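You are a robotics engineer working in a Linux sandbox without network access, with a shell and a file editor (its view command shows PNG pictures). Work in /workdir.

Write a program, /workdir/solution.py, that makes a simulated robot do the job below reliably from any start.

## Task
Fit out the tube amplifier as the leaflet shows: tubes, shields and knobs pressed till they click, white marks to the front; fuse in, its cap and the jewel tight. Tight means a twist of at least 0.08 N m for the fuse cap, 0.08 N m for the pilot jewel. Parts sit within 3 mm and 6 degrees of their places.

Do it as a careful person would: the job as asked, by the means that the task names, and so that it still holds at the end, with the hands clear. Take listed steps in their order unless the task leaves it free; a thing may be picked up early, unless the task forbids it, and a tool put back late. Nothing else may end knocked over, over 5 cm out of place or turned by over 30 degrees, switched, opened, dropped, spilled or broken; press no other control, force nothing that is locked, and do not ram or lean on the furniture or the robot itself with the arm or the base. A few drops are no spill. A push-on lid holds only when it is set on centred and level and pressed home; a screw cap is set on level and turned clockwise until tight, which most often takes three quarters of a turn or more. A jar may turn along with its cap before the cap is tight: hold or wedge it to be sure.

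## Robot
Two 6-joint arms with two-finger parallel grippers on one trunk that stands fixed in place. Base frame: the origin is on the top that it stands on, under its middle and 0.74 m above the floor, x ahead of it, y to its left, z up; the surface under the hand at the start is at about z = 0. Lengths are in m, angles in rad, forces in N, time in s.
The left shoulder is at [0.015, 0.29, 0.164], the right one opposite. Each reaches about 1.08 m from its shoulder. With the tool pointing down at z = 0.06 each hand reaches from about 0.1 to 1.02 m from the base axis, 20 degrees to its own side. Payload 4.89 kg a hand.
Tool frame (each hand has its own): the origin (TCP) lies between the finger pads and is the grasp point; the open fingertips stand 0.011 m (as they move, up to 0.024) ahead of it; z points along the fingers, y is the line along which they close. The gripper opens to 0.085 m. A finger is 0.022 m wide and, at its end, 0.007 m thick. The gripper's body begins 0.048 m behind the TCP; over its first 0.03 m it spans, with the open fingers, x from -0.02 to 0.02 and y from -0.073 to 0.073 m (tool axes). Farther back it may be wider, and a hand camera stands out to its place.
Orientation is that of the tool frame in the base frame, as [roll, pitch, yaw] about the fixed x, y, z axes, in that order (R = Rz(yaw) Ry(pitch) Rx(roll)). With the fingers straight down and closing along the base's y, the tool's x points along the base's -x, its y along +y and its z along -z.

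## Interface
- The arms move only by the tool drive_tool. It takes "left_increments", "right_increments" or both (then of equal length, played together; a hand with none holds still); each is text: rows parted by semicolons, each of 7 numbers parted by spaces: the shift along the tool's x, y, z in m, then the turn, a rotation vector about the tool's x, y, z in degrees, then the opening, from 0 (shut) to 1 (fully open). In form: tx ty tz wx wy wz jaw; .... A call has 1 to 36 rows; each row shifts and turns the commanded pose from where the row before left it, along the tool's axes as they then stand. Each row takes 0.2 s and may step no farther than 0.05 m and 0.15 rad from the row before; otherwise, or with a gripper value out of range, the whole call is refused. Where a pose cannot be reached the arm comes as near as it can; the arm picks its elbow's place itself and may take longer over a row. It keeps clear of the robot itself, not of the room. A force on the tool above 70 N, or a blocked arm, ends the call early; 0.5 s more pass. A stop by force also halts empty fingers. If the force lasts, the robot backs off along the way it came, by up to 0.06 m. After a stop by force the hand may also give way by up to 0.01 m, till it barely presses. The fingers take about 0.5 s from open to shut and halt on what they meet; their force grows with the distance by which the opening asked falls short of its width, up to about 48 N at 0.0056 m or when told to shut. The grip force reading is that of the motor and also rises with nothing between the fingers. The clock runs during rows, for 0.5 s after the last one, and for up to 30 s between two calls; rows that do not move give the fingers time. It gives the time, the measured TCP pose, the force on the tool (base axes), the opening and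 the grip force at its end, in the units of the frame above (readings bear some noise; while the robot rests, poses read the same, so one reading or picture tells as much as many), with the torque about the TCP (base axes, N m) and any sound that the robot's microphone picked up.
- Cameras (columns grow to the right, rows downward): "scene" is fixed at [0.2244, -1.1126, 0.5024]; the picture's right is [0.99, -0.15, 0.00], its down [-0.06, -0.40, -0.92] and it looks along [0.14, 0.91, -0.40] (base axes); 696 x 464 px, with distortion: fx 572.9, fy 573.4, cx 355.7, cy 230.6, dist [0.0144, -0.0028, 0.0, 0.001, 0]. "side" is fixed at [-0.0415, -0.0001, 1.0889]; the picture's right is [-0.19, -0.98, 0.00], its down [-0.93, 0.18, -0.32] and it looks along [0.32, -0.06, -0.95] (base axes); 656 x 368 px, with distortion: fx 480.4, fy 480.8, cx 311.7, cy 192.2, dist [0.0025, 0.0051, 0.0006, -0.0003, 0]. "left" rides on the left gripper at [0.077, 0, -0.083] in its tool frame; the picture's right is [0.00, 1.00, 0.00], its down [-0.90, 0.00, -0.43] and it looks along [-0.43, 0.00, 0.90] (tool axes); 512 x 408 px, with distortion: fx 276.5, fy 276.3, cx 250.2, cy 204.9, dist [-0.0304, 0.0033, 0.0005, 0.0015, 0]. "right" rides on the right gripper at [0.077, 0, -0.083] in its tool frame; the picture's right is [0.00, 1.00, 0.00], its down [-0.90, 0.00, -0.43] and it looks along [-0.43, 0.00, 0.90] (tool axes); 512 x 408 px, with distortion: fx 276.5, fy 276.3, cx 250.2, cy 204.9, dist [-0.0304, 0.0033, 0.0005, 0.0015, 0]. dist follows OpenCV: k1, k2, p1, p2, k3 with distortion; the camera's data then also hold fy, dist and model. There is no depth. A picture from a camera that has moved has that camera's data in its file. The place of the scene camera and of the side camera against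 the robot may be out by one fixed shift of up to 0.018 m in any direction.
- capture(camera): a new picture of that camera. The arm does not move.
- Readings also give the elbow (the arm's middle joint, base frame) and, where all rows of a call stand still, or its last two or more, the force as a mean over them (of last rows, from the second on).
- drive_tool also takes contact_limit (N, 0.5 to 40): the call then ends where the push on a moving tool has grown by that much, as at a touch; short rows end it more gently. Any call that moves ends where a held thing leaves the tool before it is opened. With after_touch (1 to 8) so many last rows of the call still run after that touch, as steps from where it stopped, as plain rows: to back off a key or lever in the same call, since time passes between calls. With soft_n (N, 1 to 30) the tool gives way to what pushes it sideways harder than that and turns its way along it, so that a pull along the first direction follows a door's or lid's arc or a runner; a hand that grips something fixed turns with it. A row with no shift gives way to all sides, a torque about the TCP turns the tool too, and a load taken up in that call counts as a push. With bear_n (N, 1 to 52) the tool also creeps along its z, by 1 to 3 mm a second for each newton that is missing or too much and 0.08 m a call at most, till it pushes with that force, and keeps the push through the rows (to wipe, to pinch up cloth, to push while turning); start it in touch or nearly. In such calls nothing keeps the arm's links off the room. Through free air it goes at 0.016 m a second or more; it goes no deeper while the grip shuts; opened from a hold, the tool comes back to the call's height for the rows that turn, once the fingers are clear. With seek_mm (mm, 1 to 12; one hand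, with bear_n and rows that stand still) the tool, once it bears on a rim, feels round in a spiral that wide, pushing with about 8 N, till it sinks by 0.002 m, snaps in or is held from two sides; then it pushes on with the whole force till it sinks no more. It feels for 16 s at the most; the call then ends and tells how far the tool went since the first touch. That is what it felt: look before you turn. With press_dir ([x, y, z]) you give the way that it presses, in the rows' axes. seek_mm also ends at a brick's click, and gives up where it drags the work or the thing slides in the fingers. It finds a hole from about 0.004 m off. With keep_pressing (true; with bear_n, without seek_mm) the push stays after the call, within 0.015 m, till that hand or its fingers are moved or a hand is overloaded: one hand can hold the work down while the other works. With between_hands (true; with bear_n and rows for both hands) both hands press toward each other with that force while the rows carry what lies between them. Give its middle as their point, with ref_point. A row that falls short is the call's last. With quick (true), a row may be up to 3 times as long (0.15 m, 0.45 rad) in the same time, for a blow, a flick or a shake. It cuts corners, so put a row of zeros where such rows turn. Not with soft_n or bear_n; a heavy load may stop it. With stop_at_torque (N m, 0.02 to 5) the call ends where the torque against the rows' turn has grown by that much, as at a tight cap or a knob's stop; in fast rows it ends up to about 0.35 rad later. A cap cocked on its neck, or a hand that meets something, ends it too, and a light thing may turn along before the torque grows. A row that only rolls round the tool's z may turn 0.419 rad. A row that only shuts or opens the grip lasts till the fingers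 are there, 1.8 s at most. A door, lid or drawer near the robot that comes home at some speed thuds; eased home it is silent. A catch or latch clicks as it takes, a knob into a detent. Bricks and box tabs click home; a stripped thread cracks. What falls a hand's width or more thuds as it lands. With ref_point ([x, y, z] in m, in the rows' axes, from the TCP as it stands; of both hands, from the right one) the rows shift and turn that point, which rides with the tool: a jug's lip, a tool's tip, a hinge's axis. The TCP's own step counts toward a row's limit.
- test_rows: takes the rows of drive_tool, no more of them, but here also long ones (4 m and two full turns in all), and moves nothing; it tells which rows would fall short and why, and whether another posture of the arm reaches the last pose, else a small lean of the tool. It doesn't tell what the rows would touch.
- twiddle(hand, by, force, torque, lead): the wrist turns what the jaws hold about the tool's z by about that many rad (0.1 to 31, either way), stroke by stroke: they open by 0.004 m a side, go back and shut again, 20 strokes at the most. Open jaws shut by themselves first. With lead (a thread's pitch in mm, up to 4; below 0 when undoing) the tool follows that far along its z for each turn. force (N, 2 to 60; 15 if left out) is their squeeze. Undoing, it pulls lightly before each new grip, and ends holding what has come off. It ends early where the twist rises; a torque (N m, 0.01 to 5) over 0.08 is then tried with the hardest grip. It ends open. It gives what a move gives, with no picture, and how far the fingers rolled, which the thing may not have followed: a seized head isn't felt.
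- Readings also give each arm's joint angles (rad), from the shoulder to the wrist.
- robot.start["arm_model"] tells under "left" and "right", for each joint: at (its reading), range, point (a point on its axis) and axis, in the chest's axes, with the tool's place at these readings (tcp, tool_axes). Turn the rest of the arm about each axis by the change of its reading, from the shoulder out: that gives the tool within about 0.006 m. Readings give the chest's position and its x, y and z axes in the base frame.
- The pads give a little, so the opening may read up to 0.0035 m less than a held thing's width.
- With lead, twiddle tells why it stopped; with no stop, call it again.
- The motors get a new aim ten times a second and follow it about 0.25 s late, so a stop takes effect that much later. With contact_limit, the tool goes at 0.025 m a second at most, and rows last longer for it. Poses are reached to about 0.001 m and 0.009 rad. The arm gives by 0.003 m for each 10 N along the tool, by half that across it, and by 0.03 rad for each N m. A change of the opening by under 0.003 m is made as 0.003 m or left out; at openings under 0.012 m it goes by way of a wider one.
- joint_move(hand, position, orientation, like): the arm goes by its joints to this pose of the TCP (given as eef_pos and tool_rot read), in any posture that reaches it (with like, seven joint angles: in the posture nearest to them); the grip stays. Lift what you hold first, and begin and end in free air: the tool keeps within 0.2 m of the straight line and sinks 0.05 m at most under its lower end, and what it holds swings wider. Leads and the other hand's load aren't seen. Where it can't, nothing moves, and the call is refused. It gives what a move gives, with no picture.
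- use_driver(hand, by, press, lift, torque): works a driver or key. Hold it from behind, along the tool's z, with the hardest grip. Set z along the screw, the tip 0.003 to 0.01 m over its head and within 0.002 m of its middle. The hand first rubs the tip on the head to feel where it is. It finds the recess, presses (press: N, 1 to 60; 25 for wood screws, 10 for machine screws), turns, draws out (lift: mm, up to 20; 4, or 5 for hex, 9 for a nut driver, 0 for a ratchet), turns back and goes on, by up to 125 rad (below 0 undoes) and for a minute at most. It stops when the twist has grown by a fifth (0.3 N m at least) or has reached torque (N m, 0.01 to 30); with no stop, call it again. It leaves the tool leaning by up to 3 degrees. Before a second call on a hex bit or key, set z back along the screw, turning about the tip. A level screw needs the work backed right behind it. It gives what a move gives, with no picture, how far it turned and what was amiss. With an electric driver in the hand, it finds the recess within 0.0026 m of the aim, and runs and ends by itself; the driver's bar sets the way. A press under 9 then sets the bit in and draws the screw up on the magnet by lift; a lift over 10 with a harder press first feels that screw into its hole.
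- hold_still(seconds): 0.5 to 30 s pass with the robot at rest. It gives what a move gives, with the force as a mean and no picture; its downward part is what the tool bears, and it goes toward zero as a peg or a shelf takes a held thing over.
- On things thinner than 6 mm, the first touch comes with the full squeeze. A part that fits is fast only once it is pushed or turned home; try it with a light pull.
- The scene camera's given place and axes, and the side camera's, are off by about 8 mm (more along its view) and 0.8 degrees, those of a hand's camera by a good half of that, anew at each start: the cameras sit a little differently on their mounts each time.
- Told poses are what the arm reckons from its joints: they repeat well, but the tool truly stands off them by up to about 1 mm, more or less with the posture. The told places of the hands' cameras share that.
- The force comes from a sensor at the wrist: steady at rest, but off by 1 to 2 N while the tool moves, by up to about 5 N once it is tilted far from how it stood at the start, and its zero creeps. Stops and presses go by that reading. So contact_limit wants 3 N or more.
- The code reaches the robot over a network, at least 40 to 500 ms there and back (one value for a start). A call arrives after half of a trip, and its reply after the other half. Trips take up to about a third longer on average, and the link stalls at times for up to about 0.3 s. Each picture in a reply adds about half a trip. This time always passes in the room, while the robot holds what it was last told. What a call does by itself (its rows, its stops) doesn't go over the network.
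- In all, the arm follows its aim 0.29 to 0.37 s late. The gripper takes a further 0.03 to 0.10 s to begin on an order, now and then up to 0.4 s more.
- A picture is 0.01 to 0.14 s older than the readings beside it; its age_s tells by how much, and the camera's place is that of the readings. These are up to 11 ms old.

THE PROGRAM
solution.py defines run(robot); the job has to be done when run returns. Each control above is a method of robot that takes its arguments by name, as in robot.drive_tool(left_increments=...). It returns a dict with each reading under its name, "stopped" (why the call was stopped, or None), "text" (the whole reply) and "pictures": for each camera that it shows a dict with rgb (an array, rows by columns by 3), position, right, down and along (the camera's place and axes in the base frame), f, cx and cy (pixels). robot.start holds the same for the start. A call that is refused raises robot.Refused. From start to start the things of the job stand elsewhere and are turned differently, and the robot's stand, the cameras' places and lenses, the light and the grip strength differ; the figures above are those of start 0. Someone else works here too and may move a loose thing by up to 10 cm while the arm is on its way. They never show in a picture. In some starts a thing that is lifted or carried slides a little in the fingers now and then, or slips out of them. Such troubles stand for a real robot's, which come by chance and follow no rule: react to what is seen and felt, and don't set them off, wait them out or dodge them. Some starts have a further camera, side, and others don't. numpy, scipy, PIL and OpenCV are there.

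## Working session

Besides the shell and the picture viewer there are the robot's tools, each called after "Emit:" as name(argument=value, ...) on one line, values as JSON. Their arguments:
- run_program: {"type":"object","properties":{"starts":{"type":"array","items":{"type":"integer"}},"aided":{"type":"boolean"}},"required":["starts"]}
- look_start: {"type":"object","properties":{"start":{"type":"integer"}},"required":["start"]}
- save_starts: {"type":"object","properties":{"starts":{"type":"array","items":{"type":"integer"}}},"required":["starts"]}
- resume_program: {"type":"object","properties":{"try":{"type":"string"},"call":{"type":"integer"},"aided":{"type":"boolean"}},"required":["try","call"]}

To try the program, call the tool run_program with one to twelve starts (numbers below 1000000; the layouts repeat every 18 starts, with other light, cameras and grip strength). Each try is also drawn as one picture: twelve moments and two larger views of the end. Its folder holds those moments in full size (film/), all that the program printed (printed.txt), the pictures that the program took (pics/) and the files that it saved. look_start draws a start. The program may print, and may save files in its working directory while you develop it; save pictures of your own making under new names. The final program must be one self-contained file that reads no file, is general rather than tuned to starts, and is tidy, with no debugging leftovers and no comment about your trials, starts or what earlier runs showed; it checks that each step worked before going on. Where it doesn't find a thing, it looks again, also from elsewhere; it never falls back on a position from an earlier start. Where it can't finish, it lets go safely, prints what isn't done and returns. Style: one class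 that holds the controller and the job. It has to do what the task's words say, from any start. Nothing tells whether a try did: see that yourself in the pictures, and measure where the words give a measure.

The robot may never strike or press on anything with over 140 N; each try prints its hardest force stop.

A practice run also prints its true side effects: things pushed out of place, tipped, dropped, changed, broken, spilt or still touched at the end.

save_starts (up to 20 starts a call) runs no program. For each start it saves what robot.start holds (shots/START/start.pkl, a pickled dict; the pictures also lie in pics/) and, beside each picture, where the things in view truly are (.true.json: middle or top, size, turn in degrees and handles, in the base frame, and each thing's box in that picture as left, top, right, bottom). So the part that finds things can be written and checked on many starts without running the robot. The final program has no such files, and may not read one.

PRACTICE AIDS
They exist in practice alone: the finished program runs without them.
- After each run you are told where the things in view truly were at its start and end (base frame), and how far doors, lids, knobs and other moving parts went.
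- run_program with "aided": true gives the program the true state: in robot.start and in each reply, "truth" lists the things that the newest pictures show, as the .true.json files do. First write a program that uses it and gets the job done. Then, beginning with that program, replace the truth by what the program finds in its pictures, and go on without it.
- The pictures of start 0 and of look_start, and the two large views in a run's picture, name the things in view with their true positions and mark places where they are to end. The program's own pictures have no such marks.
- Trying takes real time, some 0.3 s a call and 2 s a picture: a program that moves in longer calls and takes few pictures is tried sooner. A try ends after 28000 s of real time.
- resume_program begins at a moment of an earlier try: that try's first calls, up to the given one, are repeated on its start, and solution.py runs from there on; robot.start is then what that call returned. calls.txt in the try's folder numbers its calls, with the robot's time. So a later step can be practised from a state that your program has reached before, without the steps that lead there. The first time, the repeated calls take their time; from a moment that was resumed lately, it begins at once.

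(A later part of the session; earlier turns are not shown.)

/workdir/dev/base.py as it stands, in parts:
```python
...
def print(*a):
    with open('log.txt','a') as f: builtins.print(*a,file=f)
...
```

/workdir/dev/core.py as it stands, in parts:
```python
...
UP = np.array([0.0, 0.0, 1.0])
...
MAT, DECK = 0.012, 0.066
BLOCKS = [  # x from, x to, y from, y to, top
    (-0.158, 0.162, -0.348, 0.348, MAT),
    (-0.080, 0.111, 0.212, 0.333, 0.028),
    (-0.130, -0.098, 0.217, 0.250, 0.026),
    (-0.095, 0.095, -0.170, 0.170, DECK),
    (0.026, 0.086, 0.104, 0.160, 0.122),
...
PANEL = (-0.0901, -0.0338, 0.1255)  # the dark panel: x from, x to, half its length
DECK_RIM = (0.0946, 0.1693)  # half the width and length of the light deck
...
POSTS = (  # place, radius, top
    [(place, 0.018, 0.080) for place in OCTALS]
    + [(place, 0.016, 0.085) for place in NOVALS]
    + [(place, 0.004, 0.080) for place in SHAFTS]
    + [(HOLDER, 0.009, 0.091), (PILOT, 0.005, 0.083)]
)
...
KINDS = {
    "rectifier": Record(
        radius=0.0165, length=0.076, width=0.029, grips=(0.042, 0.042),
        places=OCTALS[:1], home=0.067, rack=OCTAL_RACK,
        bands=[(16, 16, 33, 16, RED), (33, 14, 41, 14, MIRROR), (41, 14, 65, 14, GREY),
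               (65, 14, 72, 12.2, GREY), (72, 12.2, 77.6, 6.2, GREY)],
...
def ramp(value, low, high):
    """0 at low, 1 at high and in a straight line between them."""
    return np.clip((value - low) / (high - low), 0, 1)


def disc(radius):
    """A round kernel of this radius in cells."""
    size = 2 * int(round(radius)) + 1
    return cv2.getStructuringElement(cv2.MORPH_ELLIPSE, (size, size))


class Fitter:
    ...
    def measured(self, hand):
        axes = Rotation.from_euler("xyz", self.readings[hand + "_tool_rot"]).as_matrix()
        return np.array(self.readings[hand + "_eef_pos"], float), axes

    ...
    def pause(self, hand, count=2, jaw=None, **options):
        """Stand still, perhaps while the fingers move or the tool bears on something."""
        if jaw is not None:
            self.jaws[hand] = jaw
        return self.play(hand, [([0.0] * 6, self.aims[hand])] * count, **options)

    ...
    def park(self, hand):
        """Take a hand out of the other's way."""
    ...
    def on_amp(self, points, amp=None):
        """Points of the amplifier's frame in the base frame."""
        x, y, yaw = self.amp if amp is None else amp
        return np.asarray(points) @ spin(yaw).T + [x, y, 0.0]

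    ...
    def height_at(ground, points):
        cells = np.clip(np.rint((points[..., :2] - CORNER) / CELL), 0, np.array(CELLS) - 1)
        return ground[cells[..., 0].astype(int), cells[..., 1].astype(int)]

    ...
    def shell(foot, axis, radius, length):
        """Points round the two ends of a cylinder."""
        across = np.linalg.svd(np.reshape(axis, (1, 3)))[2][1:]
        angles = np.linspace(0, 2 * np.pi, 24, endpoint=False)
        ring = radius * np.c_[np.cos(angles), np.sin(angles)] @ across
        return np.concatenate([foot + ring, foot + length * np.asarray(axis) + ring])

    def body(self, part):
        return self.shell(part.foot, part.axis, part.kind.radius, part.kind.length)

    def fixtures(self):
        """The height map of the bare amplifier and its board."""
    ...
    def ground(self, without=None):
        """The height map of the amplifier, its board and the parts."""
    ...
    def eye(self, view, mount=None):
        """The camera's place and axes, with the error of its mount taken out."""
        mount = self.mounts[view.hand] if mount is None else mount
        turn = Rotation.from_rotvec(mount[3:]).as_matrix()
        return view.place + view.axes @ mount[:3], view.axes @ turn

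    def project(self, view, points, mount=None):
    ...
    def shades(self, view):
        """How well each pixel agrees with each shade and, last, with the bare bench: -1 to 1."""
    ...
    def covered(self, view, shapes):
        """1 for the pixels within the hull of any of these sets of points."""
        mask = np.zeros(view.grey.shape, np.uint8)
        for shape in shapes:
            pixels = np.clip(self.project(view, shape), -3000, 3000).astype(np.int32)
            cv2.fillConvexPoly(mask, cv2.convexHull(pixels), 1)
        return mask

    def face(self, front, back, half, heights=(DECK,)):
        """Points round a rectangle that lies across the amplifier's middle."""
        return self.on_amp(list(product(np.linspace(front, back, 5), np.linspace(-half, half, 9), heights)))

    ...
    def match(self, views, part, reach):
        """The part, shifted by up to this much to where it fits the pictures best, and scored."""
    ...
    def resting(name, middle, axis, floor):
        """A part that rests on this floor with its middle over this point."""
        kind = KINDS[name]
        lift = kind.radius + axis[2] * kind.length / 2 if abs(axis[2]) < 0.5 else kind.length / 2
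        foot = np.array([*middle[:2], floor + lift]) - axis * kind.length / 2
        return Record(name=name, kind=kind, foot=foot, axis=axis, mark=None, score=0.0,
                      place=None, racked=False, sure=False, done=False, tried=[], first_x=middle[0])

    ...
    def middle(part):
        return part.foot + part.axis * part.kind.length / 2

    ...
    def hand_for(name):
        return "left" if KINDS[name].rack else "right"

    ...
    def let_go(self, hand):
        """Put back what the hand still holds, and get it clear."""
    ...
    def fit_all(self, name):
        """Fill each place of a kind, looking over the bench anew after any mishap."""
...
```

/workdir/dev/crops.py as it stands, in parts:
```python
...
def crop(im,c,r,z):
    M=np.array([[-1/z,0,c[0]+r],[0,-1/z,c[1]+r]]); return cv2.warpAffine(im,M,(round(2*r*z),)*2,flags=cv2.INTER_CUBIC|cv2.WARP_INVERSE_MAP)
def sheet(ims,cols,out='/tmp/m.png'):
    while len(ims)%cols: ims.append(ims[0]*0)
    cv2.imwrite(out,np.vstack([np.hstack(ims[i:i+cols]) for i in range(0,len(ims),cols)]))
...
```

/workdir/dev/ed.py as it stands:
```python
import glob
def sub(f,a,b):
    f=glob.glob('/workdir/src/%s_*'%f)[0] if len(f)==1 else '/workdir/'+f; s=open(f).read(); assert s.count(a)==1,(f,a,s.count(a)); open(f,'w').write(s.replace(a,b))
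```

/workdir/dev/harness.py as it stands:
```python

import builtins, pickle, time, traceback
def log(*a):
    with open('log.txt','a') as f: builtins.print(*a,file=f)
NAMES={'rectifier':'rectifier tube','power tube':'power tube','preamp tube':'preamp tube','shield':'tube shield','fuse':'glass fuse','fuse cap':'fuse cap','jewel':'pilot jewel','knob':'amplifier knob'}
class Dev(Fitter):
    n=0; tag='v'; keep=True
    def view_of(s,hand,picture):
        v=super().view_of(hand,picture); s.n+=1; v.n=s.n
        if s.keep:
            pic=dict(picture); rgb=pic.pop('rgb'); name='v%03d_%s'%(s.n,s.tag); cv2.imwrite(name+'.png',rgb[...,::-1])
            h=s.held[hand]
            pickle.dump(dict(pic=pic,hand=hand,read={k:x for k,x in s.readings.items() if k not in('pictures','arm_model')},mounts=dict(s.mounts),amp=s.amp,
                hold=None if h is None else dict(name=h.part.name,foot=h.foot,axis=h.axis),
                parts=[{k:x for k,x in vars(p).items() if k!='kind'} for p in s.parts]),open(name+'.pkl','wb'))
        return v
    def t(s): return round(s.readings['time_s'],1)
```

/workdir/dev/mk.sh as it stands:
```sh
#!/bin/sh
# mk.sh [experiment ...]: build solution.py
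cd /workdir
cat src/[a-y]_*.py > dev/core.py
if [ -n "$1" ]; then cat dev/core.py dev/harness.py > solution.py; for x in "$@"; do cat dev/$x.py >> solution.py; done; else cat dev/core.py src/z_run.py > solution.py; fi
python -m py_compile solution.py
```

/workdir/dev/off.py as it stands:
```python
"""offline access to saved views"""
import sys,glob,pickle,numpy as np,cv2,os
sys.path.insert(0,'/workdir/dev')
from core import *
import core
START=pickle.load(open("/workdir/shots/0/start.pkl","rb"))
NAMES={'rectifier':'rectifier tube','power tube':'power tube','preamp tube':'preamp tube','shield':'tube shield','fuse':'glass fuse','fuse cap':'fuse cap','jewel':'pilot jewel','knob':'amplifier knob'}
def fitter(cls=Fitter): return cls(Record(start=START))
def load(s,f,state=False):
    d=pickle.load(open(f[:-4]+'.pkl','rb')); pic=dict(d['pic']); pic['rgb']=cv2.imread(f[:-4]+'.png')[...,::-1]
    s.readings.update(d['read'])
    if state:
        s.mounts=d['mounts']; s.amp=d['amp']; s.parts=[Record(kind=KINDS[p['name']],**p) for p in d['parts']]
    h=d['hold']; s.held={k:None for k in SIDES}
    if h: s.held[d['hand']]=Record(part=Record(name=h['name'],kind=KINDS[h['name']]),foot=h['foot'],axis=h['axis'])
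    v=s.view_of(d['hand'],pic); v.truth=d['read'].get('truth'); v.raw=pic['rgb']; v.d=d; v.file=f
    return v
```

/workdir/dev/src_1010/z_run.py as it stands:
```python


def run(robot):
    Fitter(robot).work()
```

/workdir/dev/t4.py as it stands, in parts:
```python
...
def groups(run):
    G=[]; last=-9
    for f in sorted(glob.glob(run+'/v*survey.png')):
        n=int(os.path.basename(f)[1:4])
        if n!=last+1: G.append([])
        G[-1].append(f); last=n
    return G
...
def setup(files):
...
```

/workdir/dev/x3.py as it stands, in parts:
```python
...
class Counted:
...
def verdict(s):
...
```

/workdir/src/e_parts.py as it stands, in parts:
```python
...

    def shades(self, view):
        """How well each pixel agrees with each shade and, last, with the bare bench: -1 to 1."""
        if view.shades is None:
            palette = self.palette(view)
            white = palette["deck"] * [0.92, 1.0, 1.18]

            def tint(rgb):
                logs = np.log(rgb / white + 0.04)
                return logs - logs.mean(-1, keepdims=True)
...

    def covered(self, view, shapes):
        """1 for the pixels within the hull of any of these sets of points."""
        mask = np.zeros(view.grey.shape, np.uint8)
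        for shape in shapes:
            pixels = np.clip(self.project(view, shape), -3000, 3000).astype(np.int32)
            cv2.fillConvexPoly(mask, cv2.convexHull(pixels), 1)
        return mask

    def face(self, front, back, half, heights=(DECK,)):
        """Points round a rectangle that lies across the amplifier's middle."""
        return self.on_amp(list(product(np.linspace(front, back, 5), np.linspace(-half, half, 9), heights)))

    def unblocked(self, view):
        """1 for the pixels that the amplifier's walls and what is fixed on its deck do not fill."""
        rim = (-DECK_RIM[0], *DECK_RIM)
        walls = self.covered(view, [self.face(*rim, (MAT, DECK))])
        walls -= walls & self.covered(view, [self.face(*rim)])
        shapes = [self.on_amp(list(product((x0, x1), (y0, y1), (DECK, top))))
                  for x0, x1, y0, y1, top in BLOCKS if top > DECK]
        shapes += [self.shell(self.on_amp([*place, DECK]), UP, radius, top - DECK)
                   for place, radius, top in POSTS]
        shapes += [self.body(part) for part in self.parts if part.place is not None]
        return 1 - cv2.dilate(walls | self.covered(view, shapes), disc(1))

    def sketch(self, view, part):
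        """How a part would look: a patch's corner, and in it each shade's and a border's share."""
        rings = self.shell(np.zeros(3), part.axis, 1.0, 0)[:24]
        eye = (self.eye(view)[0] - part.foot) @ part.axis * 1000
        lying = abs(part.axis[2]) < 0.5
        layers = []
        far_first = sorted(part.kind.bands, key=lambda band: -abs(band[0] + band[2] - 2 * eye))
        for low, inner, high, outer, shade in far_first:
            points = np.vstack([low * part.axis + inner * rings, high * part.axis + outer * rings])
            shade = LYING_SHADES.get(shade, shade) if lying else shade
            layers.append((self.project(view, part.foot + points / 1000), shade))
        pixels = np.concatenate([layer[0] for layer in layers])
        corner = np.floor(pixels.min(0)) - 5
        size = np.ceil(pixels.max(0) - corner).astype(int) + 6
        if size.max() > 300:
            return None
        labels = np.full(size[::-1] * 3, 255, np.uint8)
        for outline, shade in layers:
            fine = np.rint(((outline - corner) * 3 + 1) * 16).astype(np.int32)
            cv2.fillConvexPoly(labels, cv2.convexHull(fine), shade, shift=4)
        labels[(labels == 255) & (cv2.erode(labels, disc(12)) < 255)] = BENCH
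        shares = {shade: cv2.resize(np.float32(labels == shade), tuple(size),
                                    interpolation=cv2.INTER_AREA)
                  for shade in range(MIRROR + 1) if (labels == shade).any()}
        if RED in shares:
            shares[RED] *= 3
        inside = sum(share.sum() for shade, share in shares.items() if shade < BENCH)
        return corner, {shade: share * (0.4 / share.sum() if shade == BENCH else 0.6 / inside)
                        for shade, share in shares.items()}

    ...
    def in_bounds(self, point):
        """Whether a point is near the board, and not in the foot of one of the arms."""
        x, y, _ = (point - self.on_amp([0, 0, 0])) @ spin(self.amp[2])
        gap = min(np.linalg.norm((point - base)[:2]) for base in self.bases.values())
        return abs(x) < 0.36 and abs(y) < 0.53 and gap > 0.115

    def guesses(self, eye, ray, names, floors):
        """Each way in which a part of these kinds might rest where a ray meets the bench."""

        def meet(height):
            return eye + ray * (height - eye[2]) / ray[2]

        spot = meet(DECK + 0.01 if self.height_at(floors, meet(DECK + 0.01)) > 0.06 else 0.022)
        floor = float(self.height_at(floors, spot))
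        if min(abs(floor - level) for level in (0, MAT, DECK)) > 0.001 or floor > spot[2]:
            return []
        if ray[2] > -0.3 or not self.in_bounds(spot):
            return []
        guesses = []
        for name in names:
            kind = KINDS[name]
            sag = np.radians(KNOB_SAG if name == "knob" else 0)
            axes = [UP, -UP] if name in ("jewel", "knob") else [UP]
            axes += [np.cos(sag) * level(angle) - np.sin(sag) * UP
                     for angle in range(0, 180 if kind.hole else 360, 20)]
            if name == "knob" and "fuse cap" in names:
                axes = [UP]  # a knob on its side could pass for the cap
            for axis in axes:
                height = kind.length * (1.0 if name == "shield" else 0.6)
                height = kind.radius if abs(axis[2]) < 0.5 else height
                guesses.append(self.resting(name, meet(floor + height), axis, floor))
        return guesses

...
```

View /tmp/m.png

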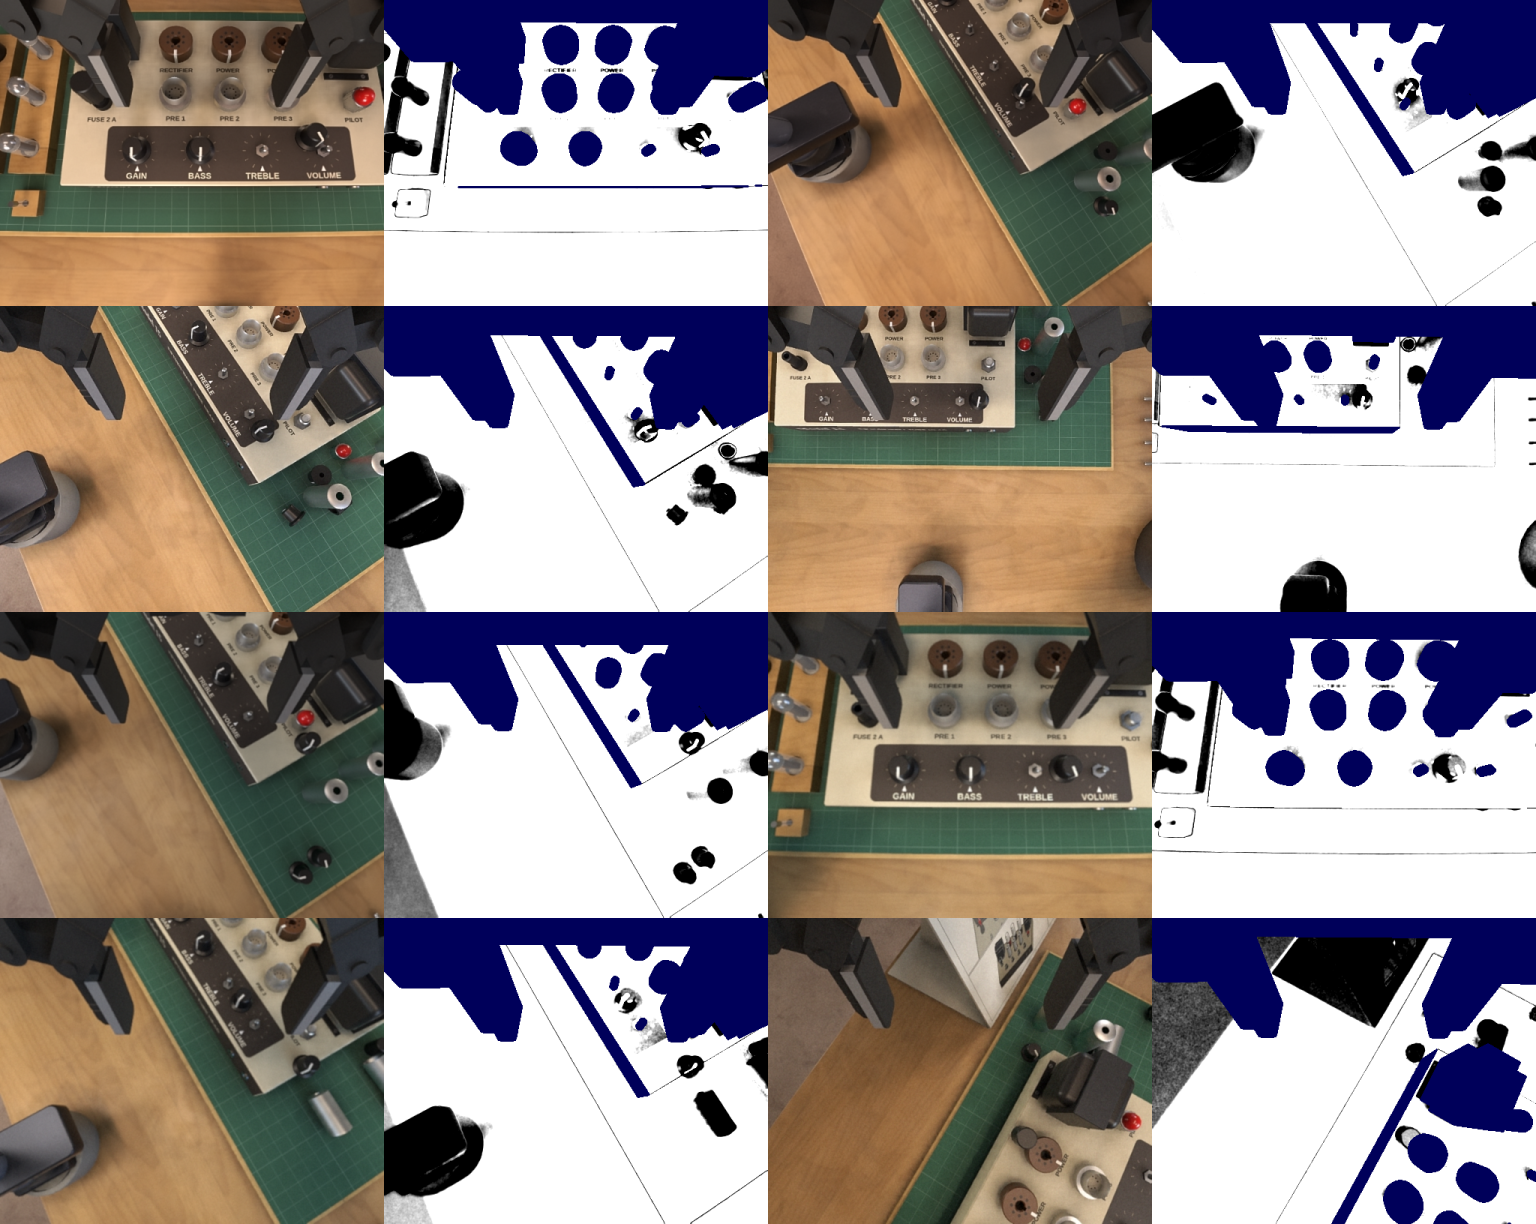

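```bash
cd /workdir/dev; cat > p.py <<'EOF'
from crops import *
L=[('113',157),('113',123),('124',291),('124',290),('130',154),('130',155),('141',268),('141',287),('141',308),('141',315),('140',341),('140',339)]
P={'113':(.264,-.08,.077),'124':(.303,-.069,.076),'130':(.344,-.209,.076),'141':(.302,.041,.076),'140':(.394,-.061,.079)}
ims=[]
for r,n in L:
    s=fitter(); f=glob.glob('../runs/037_start%s/v%03d_*.png'%(r,n))[0]; v=load(s,f,True); s.parts=[p for p in s.parts if p.place is not None]; s.shades(v)
    deck=s.covered(v,[s.face(-DECK_RIM[0],*DECK_RIM)]); panel=cv2.dilate(s.covered(v,[s.face(*PANEL)]),disc(1))
    B=np.zeros_like(v.grey); T=B.copy(); rgb=cv2.GaussianBlur(v.rgb,(0,0),.8); out=[]
    for zone in (deck>panel,panel>0):
        if (zone*v.known).any():
            u=np.median(v.rgb[zone*v.known>0],0); out.append(u.round())
            lg=np.log((v.rgb+2)/(u+2)); B[zone]=lg.mean(-1)[zone]; lg=np.log((rgb+2)/(u+2)); T[zone]=(lg[...,0]-lg[...,2])[zone]
    print(r,n,out)
    p=np.array(P[r] if n!=315 else (.324,-.065,.076)); c=s.project(v,p); R=int(.06/np.linalg.norm(s.eye(v)[0]-p)*276)
    for x in (v.raw[...,::-1].copy(),cv2.applyColorMap(np.uint8(np.clip(128+B*128,0,255)),cv2.COLORMAP_JET),cv2.applyColorMap(np.uint8(np.clip(128+T*320,0,255)),cv2.COLORMAP_JET)):
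        ims.append(cv2.resize(crop(x,c,R,3),(170,170),interpolation=cv2.INTER_AREA))
sheet(ims,9)
EOF
rm -f /tmp/m.png; timeout 200 python p.py
```

```text
113 157 [array([178., 152., 122.], dtype=float32), array([77., 61., 52.], dtype=float32)]
113 123 [array([165., 145., 122.], dtype=float32), array([60., 47., 40.], dtype=float32)]
124 291 [array([196., 180., 159.], dtype=float32), array([73., 62., 55.], dtype=float32)]
124 290 [array([196., 178., 154.], dtype=float32), array([83., 69., 61.], dtype=float32)]
130 154 [array([142., 135., 118.], dtype=float32), array([49., 43., 40.], dtype=float32)]
130 155 [array([151., 139., 119.], dtype=float32), array([56., 48., 44.], dtype=float32)]
141 268 [array([184., 169., 141.], dtype=float32), array([84., 74., 67.], dtype=float32)]
141 287 [array([156., 148., 127.], dtype=float32), array([59., 51., 46.], dtype=float32)]
141 308 [array([179., 166., 142.], dtype=float32), array([80., 69., 61.], dtype=float32)]
141 315 [array([222., 205., 174.], dtype=float32), array([247., 225., 187.], dtype=float32)]
140 341 [array([181., 158., 126.], dtype=float32), array([87., 76., 69.], dtype=float32)]
140 339 [array([183., 161., 129.], dtype=float32), array([176., 156., 131.], dtype=float32)]
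```

View /tmp/m.png

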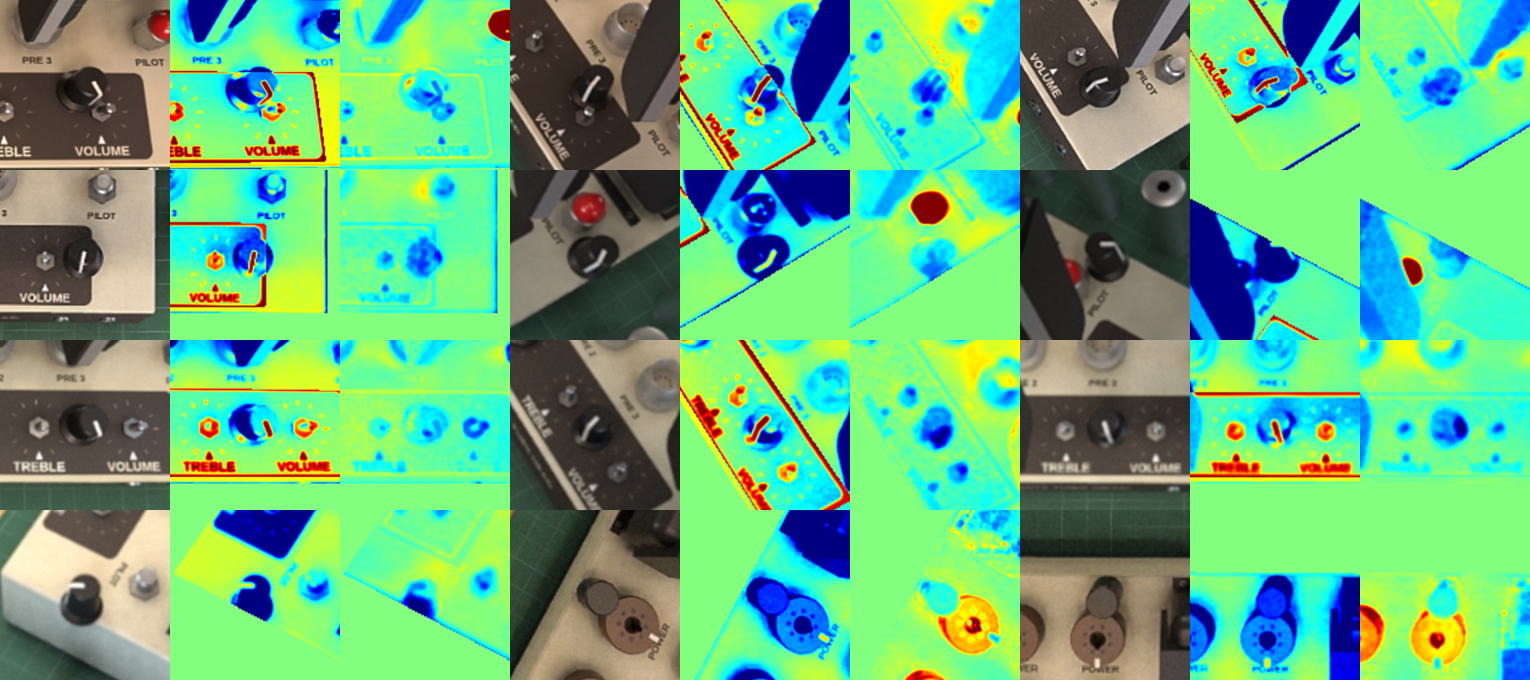

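```bash
cd /workdir/dev; cat > a.py <<'EOF'
from ed import sub
s=open('/workdir/src/e_parts.py').read()
a=s.index('    def shades(self, view):'); b=s.index('    def sketch(self')
s=s[:a]+'''    def covered(self, view, shapes):
        """Which pixels lie within the hull of any of these sets of points."""
        mask = np.zeros(view.grey.shape, np.uint8)
        for shape in shapes:
            pixels = np.clip(self.project(view, shape), -3000, 3000).astype(np.int32)
            cv2.fillConvexPoly(mask, cv2.convexHull(pixels), 1)
        return mask

    def zones(self, view):
        """The pixels of the light deck, of its dark panel, and of all else that is amplifier."""

        def slab(x0, x1, half, heights):
            points = product(np.linspace(x0, x1, 5), np.linspace(-half, half, 9), heights)
            return self.covered(view, [self.on_amp(list(points))])

        deck = slab(-DECK_RIM[0], *DECK_RIM, [DECK])
        walls = slab(-DECK_RIM[0], *DECK_RIM, [MAT, DECK]) > deck
        panel = cv2.dilate(slab(*PANEL, [DECK]), disc(1))
        shapes = [self.on_amp(list(product((x0, x1), (y0, y1), (DECK, top))))
                  for x0, x1, y0, y1, top in BLOCKS if top > DECK]
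        shapes += [self.shell(self.on_amp([*place, DECK]), UP, radius, top - DECK)
                   for place, radius, top in POSTS]
        shapes += [self.body(part) for part in self.parts if part.place is not None]
        return deck > panel, panel > 0, cv2.dilate(walls | self.covered(view, shapes), disc(1))

    def shades(self, view):
        """How well each pixel agrees with each shade and with bare ground, from -1 to 1."""
        if view.shades is None:
            palette = self.palette(view)
            white = palette["deck"] * [0.92, 1.0, 1.18]

            def tint(rgb):
                logs = np.log(rgb / white + 0.04)
                return logs - logs.mean(-1, keepdims=True)

            tints = tint(view.rgb)
            bench = np.zeros_like(view.grey)
            for name, dimmest in (("mat", 0.2), ("table", 0.25)):
                own = tint(palette[name])
                strength = tints @ own / (own @ own)
                lit = ramp(view.grey / palette[name].mean(), dimmest, dimmest + 0.15)
                bench = np.maximum(bench, ramp(strength, 0.3, 0.6) * lit)
            deck, panel, blocked = self.zones(view)
            view.known = view.open * (1 - blocked)
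            view.foreign = (strength > 1.65) | deck | panel
            for zone in (deck & (view.known > 0), panel & (view.known > 0)):
                if zone.any():
                    logs = np.log(view.rgb[zone] + 2)
                    logs -= np.median(logs, axis=0)
                    bluer, darker = logs[:, 2] - logs[:, 0], np.maximum(-logs.mean(1), 0)
                    bench[zone] = ramp(bluer / 0.2 + darker / 1.3, 0.75, 0.45)
            red = ramp(tints[..., 0] - tints[..., 1], 0.55, 0.85)
            red = cv2.morphologyEx(red.astype(np.float32), cv2.MORPH_CLOSE, disc(2))
            bench = bench * (1 - red)
            grey = (1 - bench) * (1 - red)
            glow = view.grey / white.mean()
            view.bench = bench.astype(np.float32)
            shares = [grey * ramp(glow, 0.65, 0.45), grey * ramp(glow, 0.25, 0.45), red, grey,
                      ramp(glow, 0.55, 0.35), bench - red, 0.5 - red]
            view.shades = [((2 * share - 1) * view.known).astype(np.float32) for share in shares]
        return view.shades

'''+s[b:]
open('/workdir/src/e_parts.py','w').write(s)
sub('e','''        spot = meet(DECK + 0.01 if self.height_at(floors, meet(DECK + 0.01)) > 0.06 else 0.022)
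        floor = float(self.height_at(floors, spot))
        if min(abs(floor - level) for level in (0, MAT, DECK)) > 0.001 or floor > spot[2]:
            return []
        if ray[2] > -0.3 or not self.in_bounds(spot):
            return []
''','''        on_deck = self.height_at(floors, meet(DECK + 0.01)) > DECK - 0.001
        spot = meet(0.01 + (DECK if on_deck else MAT))
        floor = DECK if on_deck else float(self.height_at(floors, spot))
        if floor > spot[2] or ray[2] > -0.3 or not self.in_bounds(spot):
            return []
''')
sub('e','Each way in which a part of these kinds might rest where a ray meets the bench.','Each way in which a part of these kinds might rest where a ray meets the ground.')
EOF
python a.py && sh mk.sh; cat > p.py <<'EOF'
from crops import *
L=[('113',157),('113',123),('124',291),('124',290),('130',154),('141',268),('141',287),('140',341)]
ims=[]
for r,n in L:
    s=fitter(); f=glob.glob('../runs/037_start%s/v%03d_*.png'%(r,n))[0]; v=load(s,f,True); s.parts=[p for p in s.parts if p.place is not None]; s.shades(v)
    b=np.dstack([v.bench*255]*3); b[v.known<.5]=(90,0,0)
    ims+=[cv2.resize(x[::-1,::-1].astype(np.uint8),None,fx=.75,fy=.75,interpolation=cv2.INTER_AREA) for x in (b,)]
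sheet(ims,4)
EOF
rm -f /tmp/m.png; timeout 200 python p.py; cat t3.py | head -40; cat sub.txt
```

```text
"""t3.py [pattern]: score margins of the first survey over all sets"""
from crops import *
import time
from multiprocessing import Pool
INV={v:k for k,v in NAMES.items()}
R=['fuse cap','jewel','knob','shield']
def loadset(f,blur=0):
    d=pickle.load(open(f,'rb')); s=fitter(); s.amp,s.mounts=d['amp'],d['mounts']; s.parts=[Record(kind=KINDS[p['name']],**p) for p in d['parts']]
    for v in d['vs']:
        v.rgb=cv2.GaussianBlur(np.float32(v.raw),(0,0),np.hypot(.6,blur)); v.grey=v.rgb.mean(2); v.open=np.float32(v.open); v.clear=np.float32(v.clear); v.shades=None
    return s,d['vs'],d['T']
def one(f):
    s,vs,T=loadset(f); c=time.process_time(); F=s.detect(vs,R); c=time.process_time()-c
    return f[5:-4],[(p.name,s.middle(p),p.axis,p.score) for p in F],T,c,s.on_amp([0,0,0])
def report(res,verbose=True):
    true={n:[] for n in R}; false={n:[] for n in R}; errs=[]; s=fitter()
    for key,F,T,c,amp in res:
        dist=lambda p,t: np.linalg.norm(p[1][:2]-t['centre'][:2])
        for t in T:
            n=INV[t['name']]; b=max([p for p in F if p[0]==n and dist(p,t)<(.016 if n=='shield' and t['tilt'] else .009)],key=lambda p:p[3],default=None)
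            true[n].append((0 if b is None else b[3],key+('L' if 45<t['tilt']<135 else 'I' if t['tilt']>135 else '')))
            if b is not None:
                errs.append(dist(b,t))
                w=max([p for p in F if p[0]!=n and dist(p,t)<.02],key=lambda p:p[3],default=None)
                if w and w[3]>b[3]-.03: print('  confused',key,n,round(b[3],2),w[0],round(w[3],2))
        for n in R:
            b=max([p for p in F if p[0]==n and all(dist(p,t)>.025 for t in T)],key=lambda p:p[3],default=None)
            if b: false[n].append((b[3],key+str(((b[1]-amp)[:2]*100).round().astype(int))))
    for n in R:
        a=sorted(true[n]); print('%s true med %.2f:'%(n,a[len(a)//2][0]),' '.join('%.2f %s'%x for x in a[:6])); print('     false:',' '.join('%.2f %s'%x for x in sorted(false[n])[::-1][:5]))
    print('err mm med %.1f p99 %.1f; cpu %.1f'%(1000*np.median(errs),1000*np.percentile(errs,99),np.mean([r[3] for r in res])))
if __name__=='__main__':
    fs=[f for a in sys.argv[1:] or ['*'] for f in sorted(glob.glob('sets/%s.pkl'%a))]
    res=Pool(2).map(one,fs); pickle.dump(res,open('/tmp/t3.pkl','wb')); report(res)
038_203 038_210 038_206 028_66 028_65 028_60 032_84 032_79 036_112 037_137 037_131 037_130 031_4 031_5 035_96 035_103 021_15 028_62 035_102 038_204
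```

View /tmp/m.png

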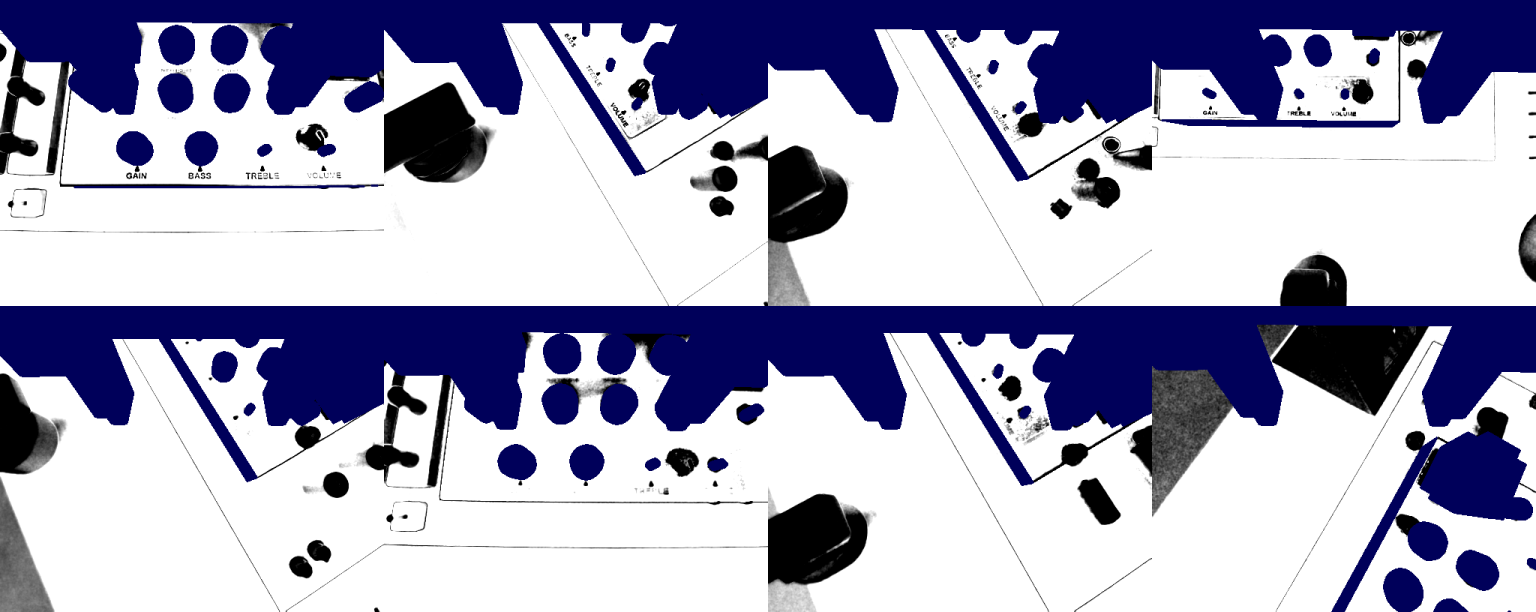

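```bash
cd /workdir/dev; cat > p.py <<'EOF'
from t4 import *
for r in (113,124,130,140,141):
    print(r,[(os.path.basename(g[0])[1:4],len(g)) for g in groups('../runs/037_start%d'%r)])
EOF
python p.py; (time timeout 540 python t3.py $(cat sub.txt)) 2>&1 | tail -20
```

```text
113 [('007', 3), ('013', 3), ('033', 3), ('052', 24), ('078', 24), ('104', 24), ('130', 24), ('161', 24), ('187', 24)]
124 [('006', 3), ('012', 3), ('019', 3), ('026', 23), ('053', 3), ('060', 3), ('067', 3), ('077', 138), ('217', 23), ('248', 23), ('273', 92)]
130 [('006', 3), ('012', 38), ('052', 7), ('061', 7), ('070', 7), ('082', 7), ('095', 7), ('104', 24), ('135', 24), ('161', 24), ('195', 24), ('220', 24)]
140 [('006', 3), ('012', 144), ('159', 24), ('193', 24), ('219', 24), ('244', 24), ('274', 24), ('304', 24), ('329', 24)]
141 [('006', 3), ('012', 3), ('017', 3), ('022', 25), ('049', 3), ('054', 3), ('062', 126), ('195', 21), ('218', 22), ('242', 22), ('270', 59)]
  confused 035_103 knob 0.74 fuse cap 0.72
fuse cap true med 0.60: 0.53 038_210 0.55 032_84 0.55 028_66 0.57 036_112 0.58 031_5 0.58 037_137
     false: 0.34 028_60[-27  -5] 0.26 031_5[-27  -1]
jewel true med 0.73: 0.68 038_203 0.68 038_204I 0.69 028_60I 0.70 038_206L 0.70 035_96I 0.71 028_62L
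     false: 0.62 028_65[-10 -45] 0.61 035_103[-10 -45] 0.61 028_60[-11 -45] 0.61 032_79[-10 -45] 0.60 036_112[-10 -45]
knob true med 0.76: 0.66 037_131 0.67 038_206 0.68 028_65 0.68 028_65 0.69 038_206 0.69 038_206
     false: 
shield true med 0.88: 0.78 035_96L 0.80 028_60L 0.80 038_210L 0.82 028_60 0.82 028_66L 0.83 035_102L
     false: 0.53 031_5[ 19 -21] 0.51 028_60[ 19 -26] 0.51 028_66[ 19 -29] 0.50 035_103[ 19 -27] 0.49 028_62[ 20 -29]
err mm med 1.1 p99 4.4; cpu 8.9

real	1m35.718s
user	2m58.368s
sys	0m0.671s
```

```bash
cd /workdir/dev; (time timeout 560 python t4.py 037/113:187 037/124:248 037/130:220 037/140:329 037/141:242) 2>&1 | tail -20
```

```text
                    ~~~~^^^^^^^^^^^^^^^
  File "/workdir/dev/t4.py", line 29, in one
    if bad or rel[2]>.06 or (abs(rel[0])<.13 and abs(rel[1])<.205): out.append('%s%s T%d %s: %s/%.0f'%('!'*bad,n,t['tilt'],(rel*1000).round().astype(int),p and d(p),err))
                                                                                                       ~~~^~~~
TypeError: can't multiply sequence by non-int of type 'numpy.bool'
"""

The above exception was the direct cause of the following exception:

Traceback (most recent call last):
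  File "/workdir/dev/t4.py", line 38, in <module>
    for line in Pool(2).imap(one,jobs): print(line)
                ~~~~~~~~~~~~^^^^^^^^^^
TypeError: can't multiply sequence by non-int of type 'numpy.bool'

real	1m12.465s
user	2m22.522s
sys	0m0.515s
```

```bash
cd /workdir/dev; sed -i "s/'!'\*bad/'!'*int(bad)/" t4.py; (time timeout 560 python t4.py 037/113:187 037/124:248 037/130:220 037/140:329 037/141:242) 2>&1 | tail -20
```

```text
037/113/187 n24 !knob T7 [-45 -80  77]: kno^0.41/3; knob T180 [  29 -203   22]: knov0.67/1 | 
037/124/248 n23 !shield T0 [ -24 -229   40]: shid^0.60/2; !jewel T0 [  45 -196   23]: jew-0.16/3; !knob T180 [  -6 -206   22]: fusc^0.41/4; !knob T0 [ -59 -119   76]: kno^0.41/1 | 
037/130/220 n24 fuse cap T0 [107 -28  25]: fusc^0.57/1; knob T0 [ -18 -158   76]: kno^0.80/1 | 
037/140/329 n24 !shield T0 [  50 -223   40]: shid^0.66/1; fuse cap T0 [ 85 -59  79]: fusc^0.70/1; !knob T101 [ -29 -321   23]: kno^0.56/2; knob T0 [ 110 -172   22]: kno^0.79/2 | 
037/141/242 n22 !shield T0 [ 112 -226   40]: shid^0.65/1; !shield T90 [  77 -236   27]: shid-0.64/3; !fuse cap T0 [  95 -198   25]: shid-0.48/19; !jewel T123 [  66 -275   23]: shid-0.45/16; !knob T0 [-60 -58  76]: kno^0.62/2; knob T0 [ -39 -164   76]: kno^0.66/2 | 

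real	4m35.862s
user	8m2.305s
sys	0m0.958s
```

```bash
cd /workdir/dev; cat > p.py <<'EOF'
from t4 import *
ims=[]
for r,at,p in ((124,248,(.303,-.069)),(113,187,(.264,-.08))):
    g=[g for g in groups('../runs/037_start%d'%r) if int(os.path.basename(g[0])[1:4])==at][0]
    s,vs,names,T=setup(g); part=s.resting('knob',np.array(p),UP,DECK); out=[]
    print('all',s.match(vs,part,.002).score)
    for v in vs:
        f=s.match([v],part,.002)
        if f.score!=0:
            m=s.middle(part); dist=np.linalg.norm(s.eye(v)[0]-m); c=s.project(v,m); R=int(.04/dist*276)
            b=np.dstack([v.bench*255]*3); b[v.known<.5]=(90,0,0)
            two=[cv2.resize(crop(np.uint8(x),c,R,3),(120,120),interpolation=cv2.INTER_AREA) for x in (v.raw[...,::-1].copy(),b)]
            cv2.putText(two[0],'%.2f d%.2f'%(f.score,dist),(2,11),0,.4,(0,255,255)); ims.append(np.vstack(two))
sheet(ims,12)
EOF
rm -f /tmp/m.png; timeout 300 python p.py
```

```text
all 0.4109434077183645
all 0.3967874340524211
```

View /tmp/m.png

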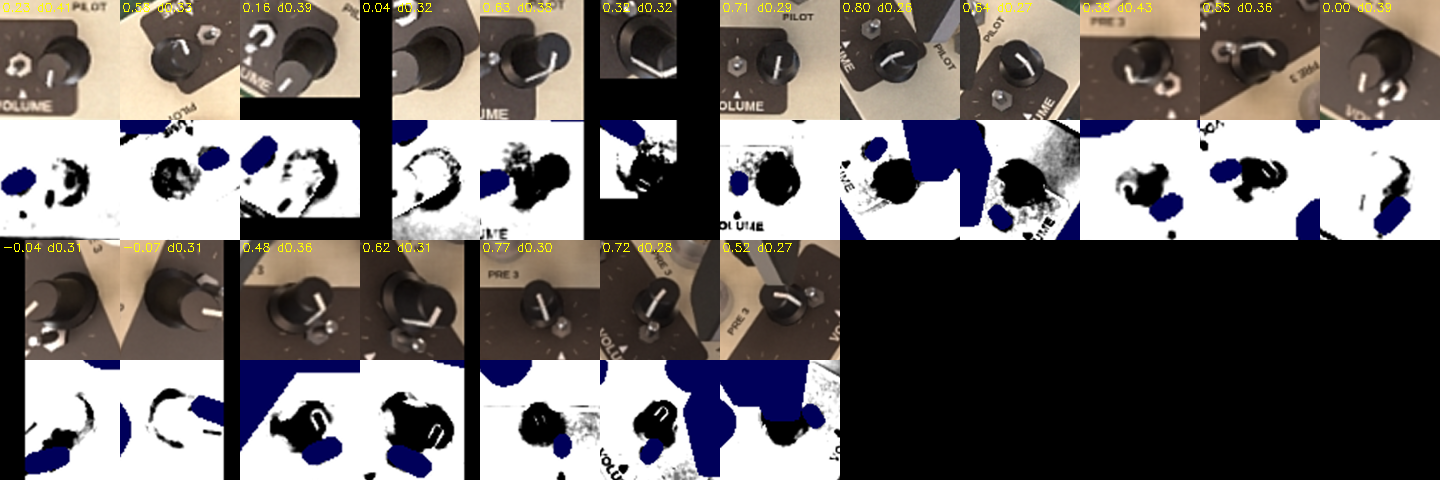

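```bash
cd /workdir/dev; cat > a.py <<'EOF'
from ed import sub
sub('e','''        """The pixels of the light deck, of its dark panel, and of all else that is amplifier."""
''','''        """The pixels of the light deck, of its dark panel, and those that tell nothing.

        These show the walls, what is fixed on the deck, or the panel at a slant, where it shines.
        """
''')
sub('e','''        return deck > panel, panel > 0, cv2.dilate(walls | self.covered(view, shapes), disc(1))
''','''        x, y, z = self.eye(view)[0]
        steep = self.covered(view, [self.shell(np.array([x, y, DECK]), UP, 0.55 * (z - DECK), 0)])
        blocked = walls | (panel > steep) | self.covered(view, shapes)
        return deck > panel, panel > 0, cv2.dilate(blocked, disc(1))
''')
EOF
python a.py && sh mk.sh; rm -f /tmp/m.png; timeout 300 python p.py
```

```text
all 0.6065668832128825
all 0.5798629075288773
```

View /tmp/m.png

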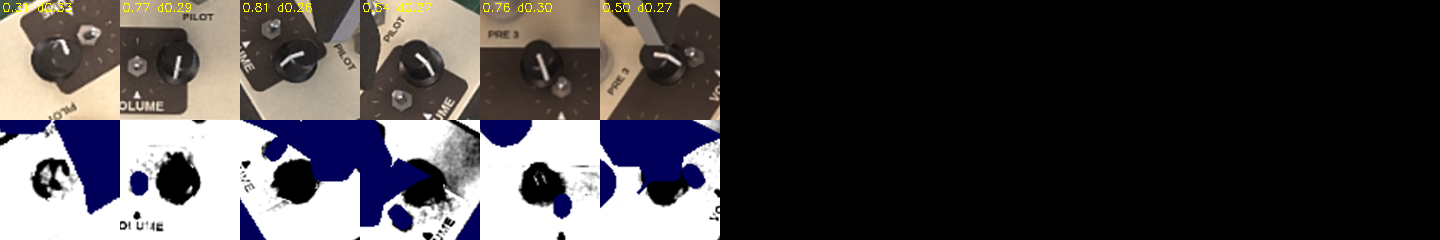

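```bash
cd /workdir/dev; cat > a.py <<'EOF'
from ed import sub
sub('a','''HIDEOUTS = [(0.19, 0.36), (0.18, 0.1), (0.18, -0.12), (-0.14, -0.12), (-0.14, 0.1), (-0.05, 0.45)]
''','''HIDEOUTS = [(0.19, 0.36), (0.18, 0.1), (0.18, -0.12), (-0.04, -0.08), (-0.14, -0.12),
            (-0.14, 0.1), (-0.04, 0.11), (-0.05, 0.45)]
''')
sub('e','''        found.score = total[best] / max(weight, np.clip(len(views) / 2, 0.9, 2))
        return found
''','''        found.score = total[best] / max(weight, np.clip(len(views) / 2, 0.9, 2))
        found.score += 0.1 * self.on_deck(part)  # it stands out less there, and has no doubles
        return found
''')
sub('e','''    def refine(self, views''','''    def on_deck(self, part):
        return self.middle(part)[2] > DECK

    def refine(self, views''')
sub('f','''        """Whether a part is seen against the bare bench from this place."""
''','''        """Whether a part is seen from this place against the bare bench, or steeply on the deck."""
        if self.on_deck(part):
            return np.linalg.norm((eye - part.foot)[:2]) < 0.32 * (eye[2] - DECK)
''')
sub('i','''        pairs = [pair for pair in pairs if pair[0].place is not None] or pairs
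''','''        pairs = [pair for pair in pairs if self.on_deck(pair[0])] or pairs
''')
EOF
python a.py
cat > x8.py <<'EOF'

class Drop(Job):
    armed=None; left=None
    def pick(s,h,p,g):
        r=super().pick(h,p,g)
        if s.left.get(p.name,0) and s.mishaps<3 and (p.name!='knob' or s.rng.random()<.7) and (p.name!='shield' or s.rng.random()<.6): s.armed=p.name
        return r
    def move(s,h,poses,step=.04):
        if s.armed and s.held[h] is not None and len(poses)>4:
            s.left[s.armed]-=1; s.armed=None
            over=[i for i,q in enumerate(poses[:-2]) if s.height_at(s.fixtures(),q.point)>.06]
            k=int(s.rng.choice(over))+1 if over and s.rng.random()<.6 else int(s.rng.integers(1,max(2,int(len(poses)*.7))))
            super().move(h,poses[:k],step); at=s.measured(h)[0]; s.pause(h,2,jaw=s.held[h].width+.012); s.pause(h,2,jaw=0.)
            s.L('!! dropped',s.held[h].part.name,'at',((at-s.on_amp([0,0,0]))*1000).round()); raise RuntimeError('it was dropped')
        return super().move(h,poses,step)
    def survey(s,h,**k):
        super().survey(h,**k)
        if s.mishaps:
            a=s.on_amp([0,0,0]); fitted=[s.middle(p) for p in s.parts if p.place is not None]
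            T=[t for t in s.readings.get('truth') or [] if t['name'] in [NAMES[n] for n in ('shield','fuse cap','jewel','knob')] and all(np.linalg.norm(m-t['centre'])>.008 for m in fitted)]
            log('       truth',[(t['name'][-5:],((t['centre']-a)*1000).round().astype(int).tolist(),t['tilt']) for t in T if t['tilt']>5 or t['centre'][2]>.05 or abs(t['centre'][1]-a[1])<.21])
    def work(s):
        for name in KINDS:
            try: s.fit_all(name)
            except RuntimeError as e: s.L('TROUBLE GAVE UP',name,e); s.let_go(s.hand_for(name))
        s.park('right')
def run(robot):
    s=Drop(Counted(robot)); s.rng=np.random.default_rng(int(abs(robot.start['left_eef_pos'][1])*1e4))
    s.left={'knob':2,str(s.rng.choice(['shield','fuse cap','jewel'])):1}
    try: s.work()
    except Exception: log(traceback.format_exc()); raise
    s.L('END'); verdict(s)
EOF
sh mk.sh x3 x8; awk 'length>100' ../src/*.py; cat sm.sh
```

```text
#!/bin/sh
# sm.sh NNN: the notable lines of a run's logs
for d in /workdir/runs/$1*; do echo "== $d"; grep -E "TROUBLE|!!|NOT FAST|tighten False|set down|END|VERDICT|Error|STOP|extra views [2-9]" $d/log.txt | cut -c1-${2:-130} | head -${3:-14}; done
```

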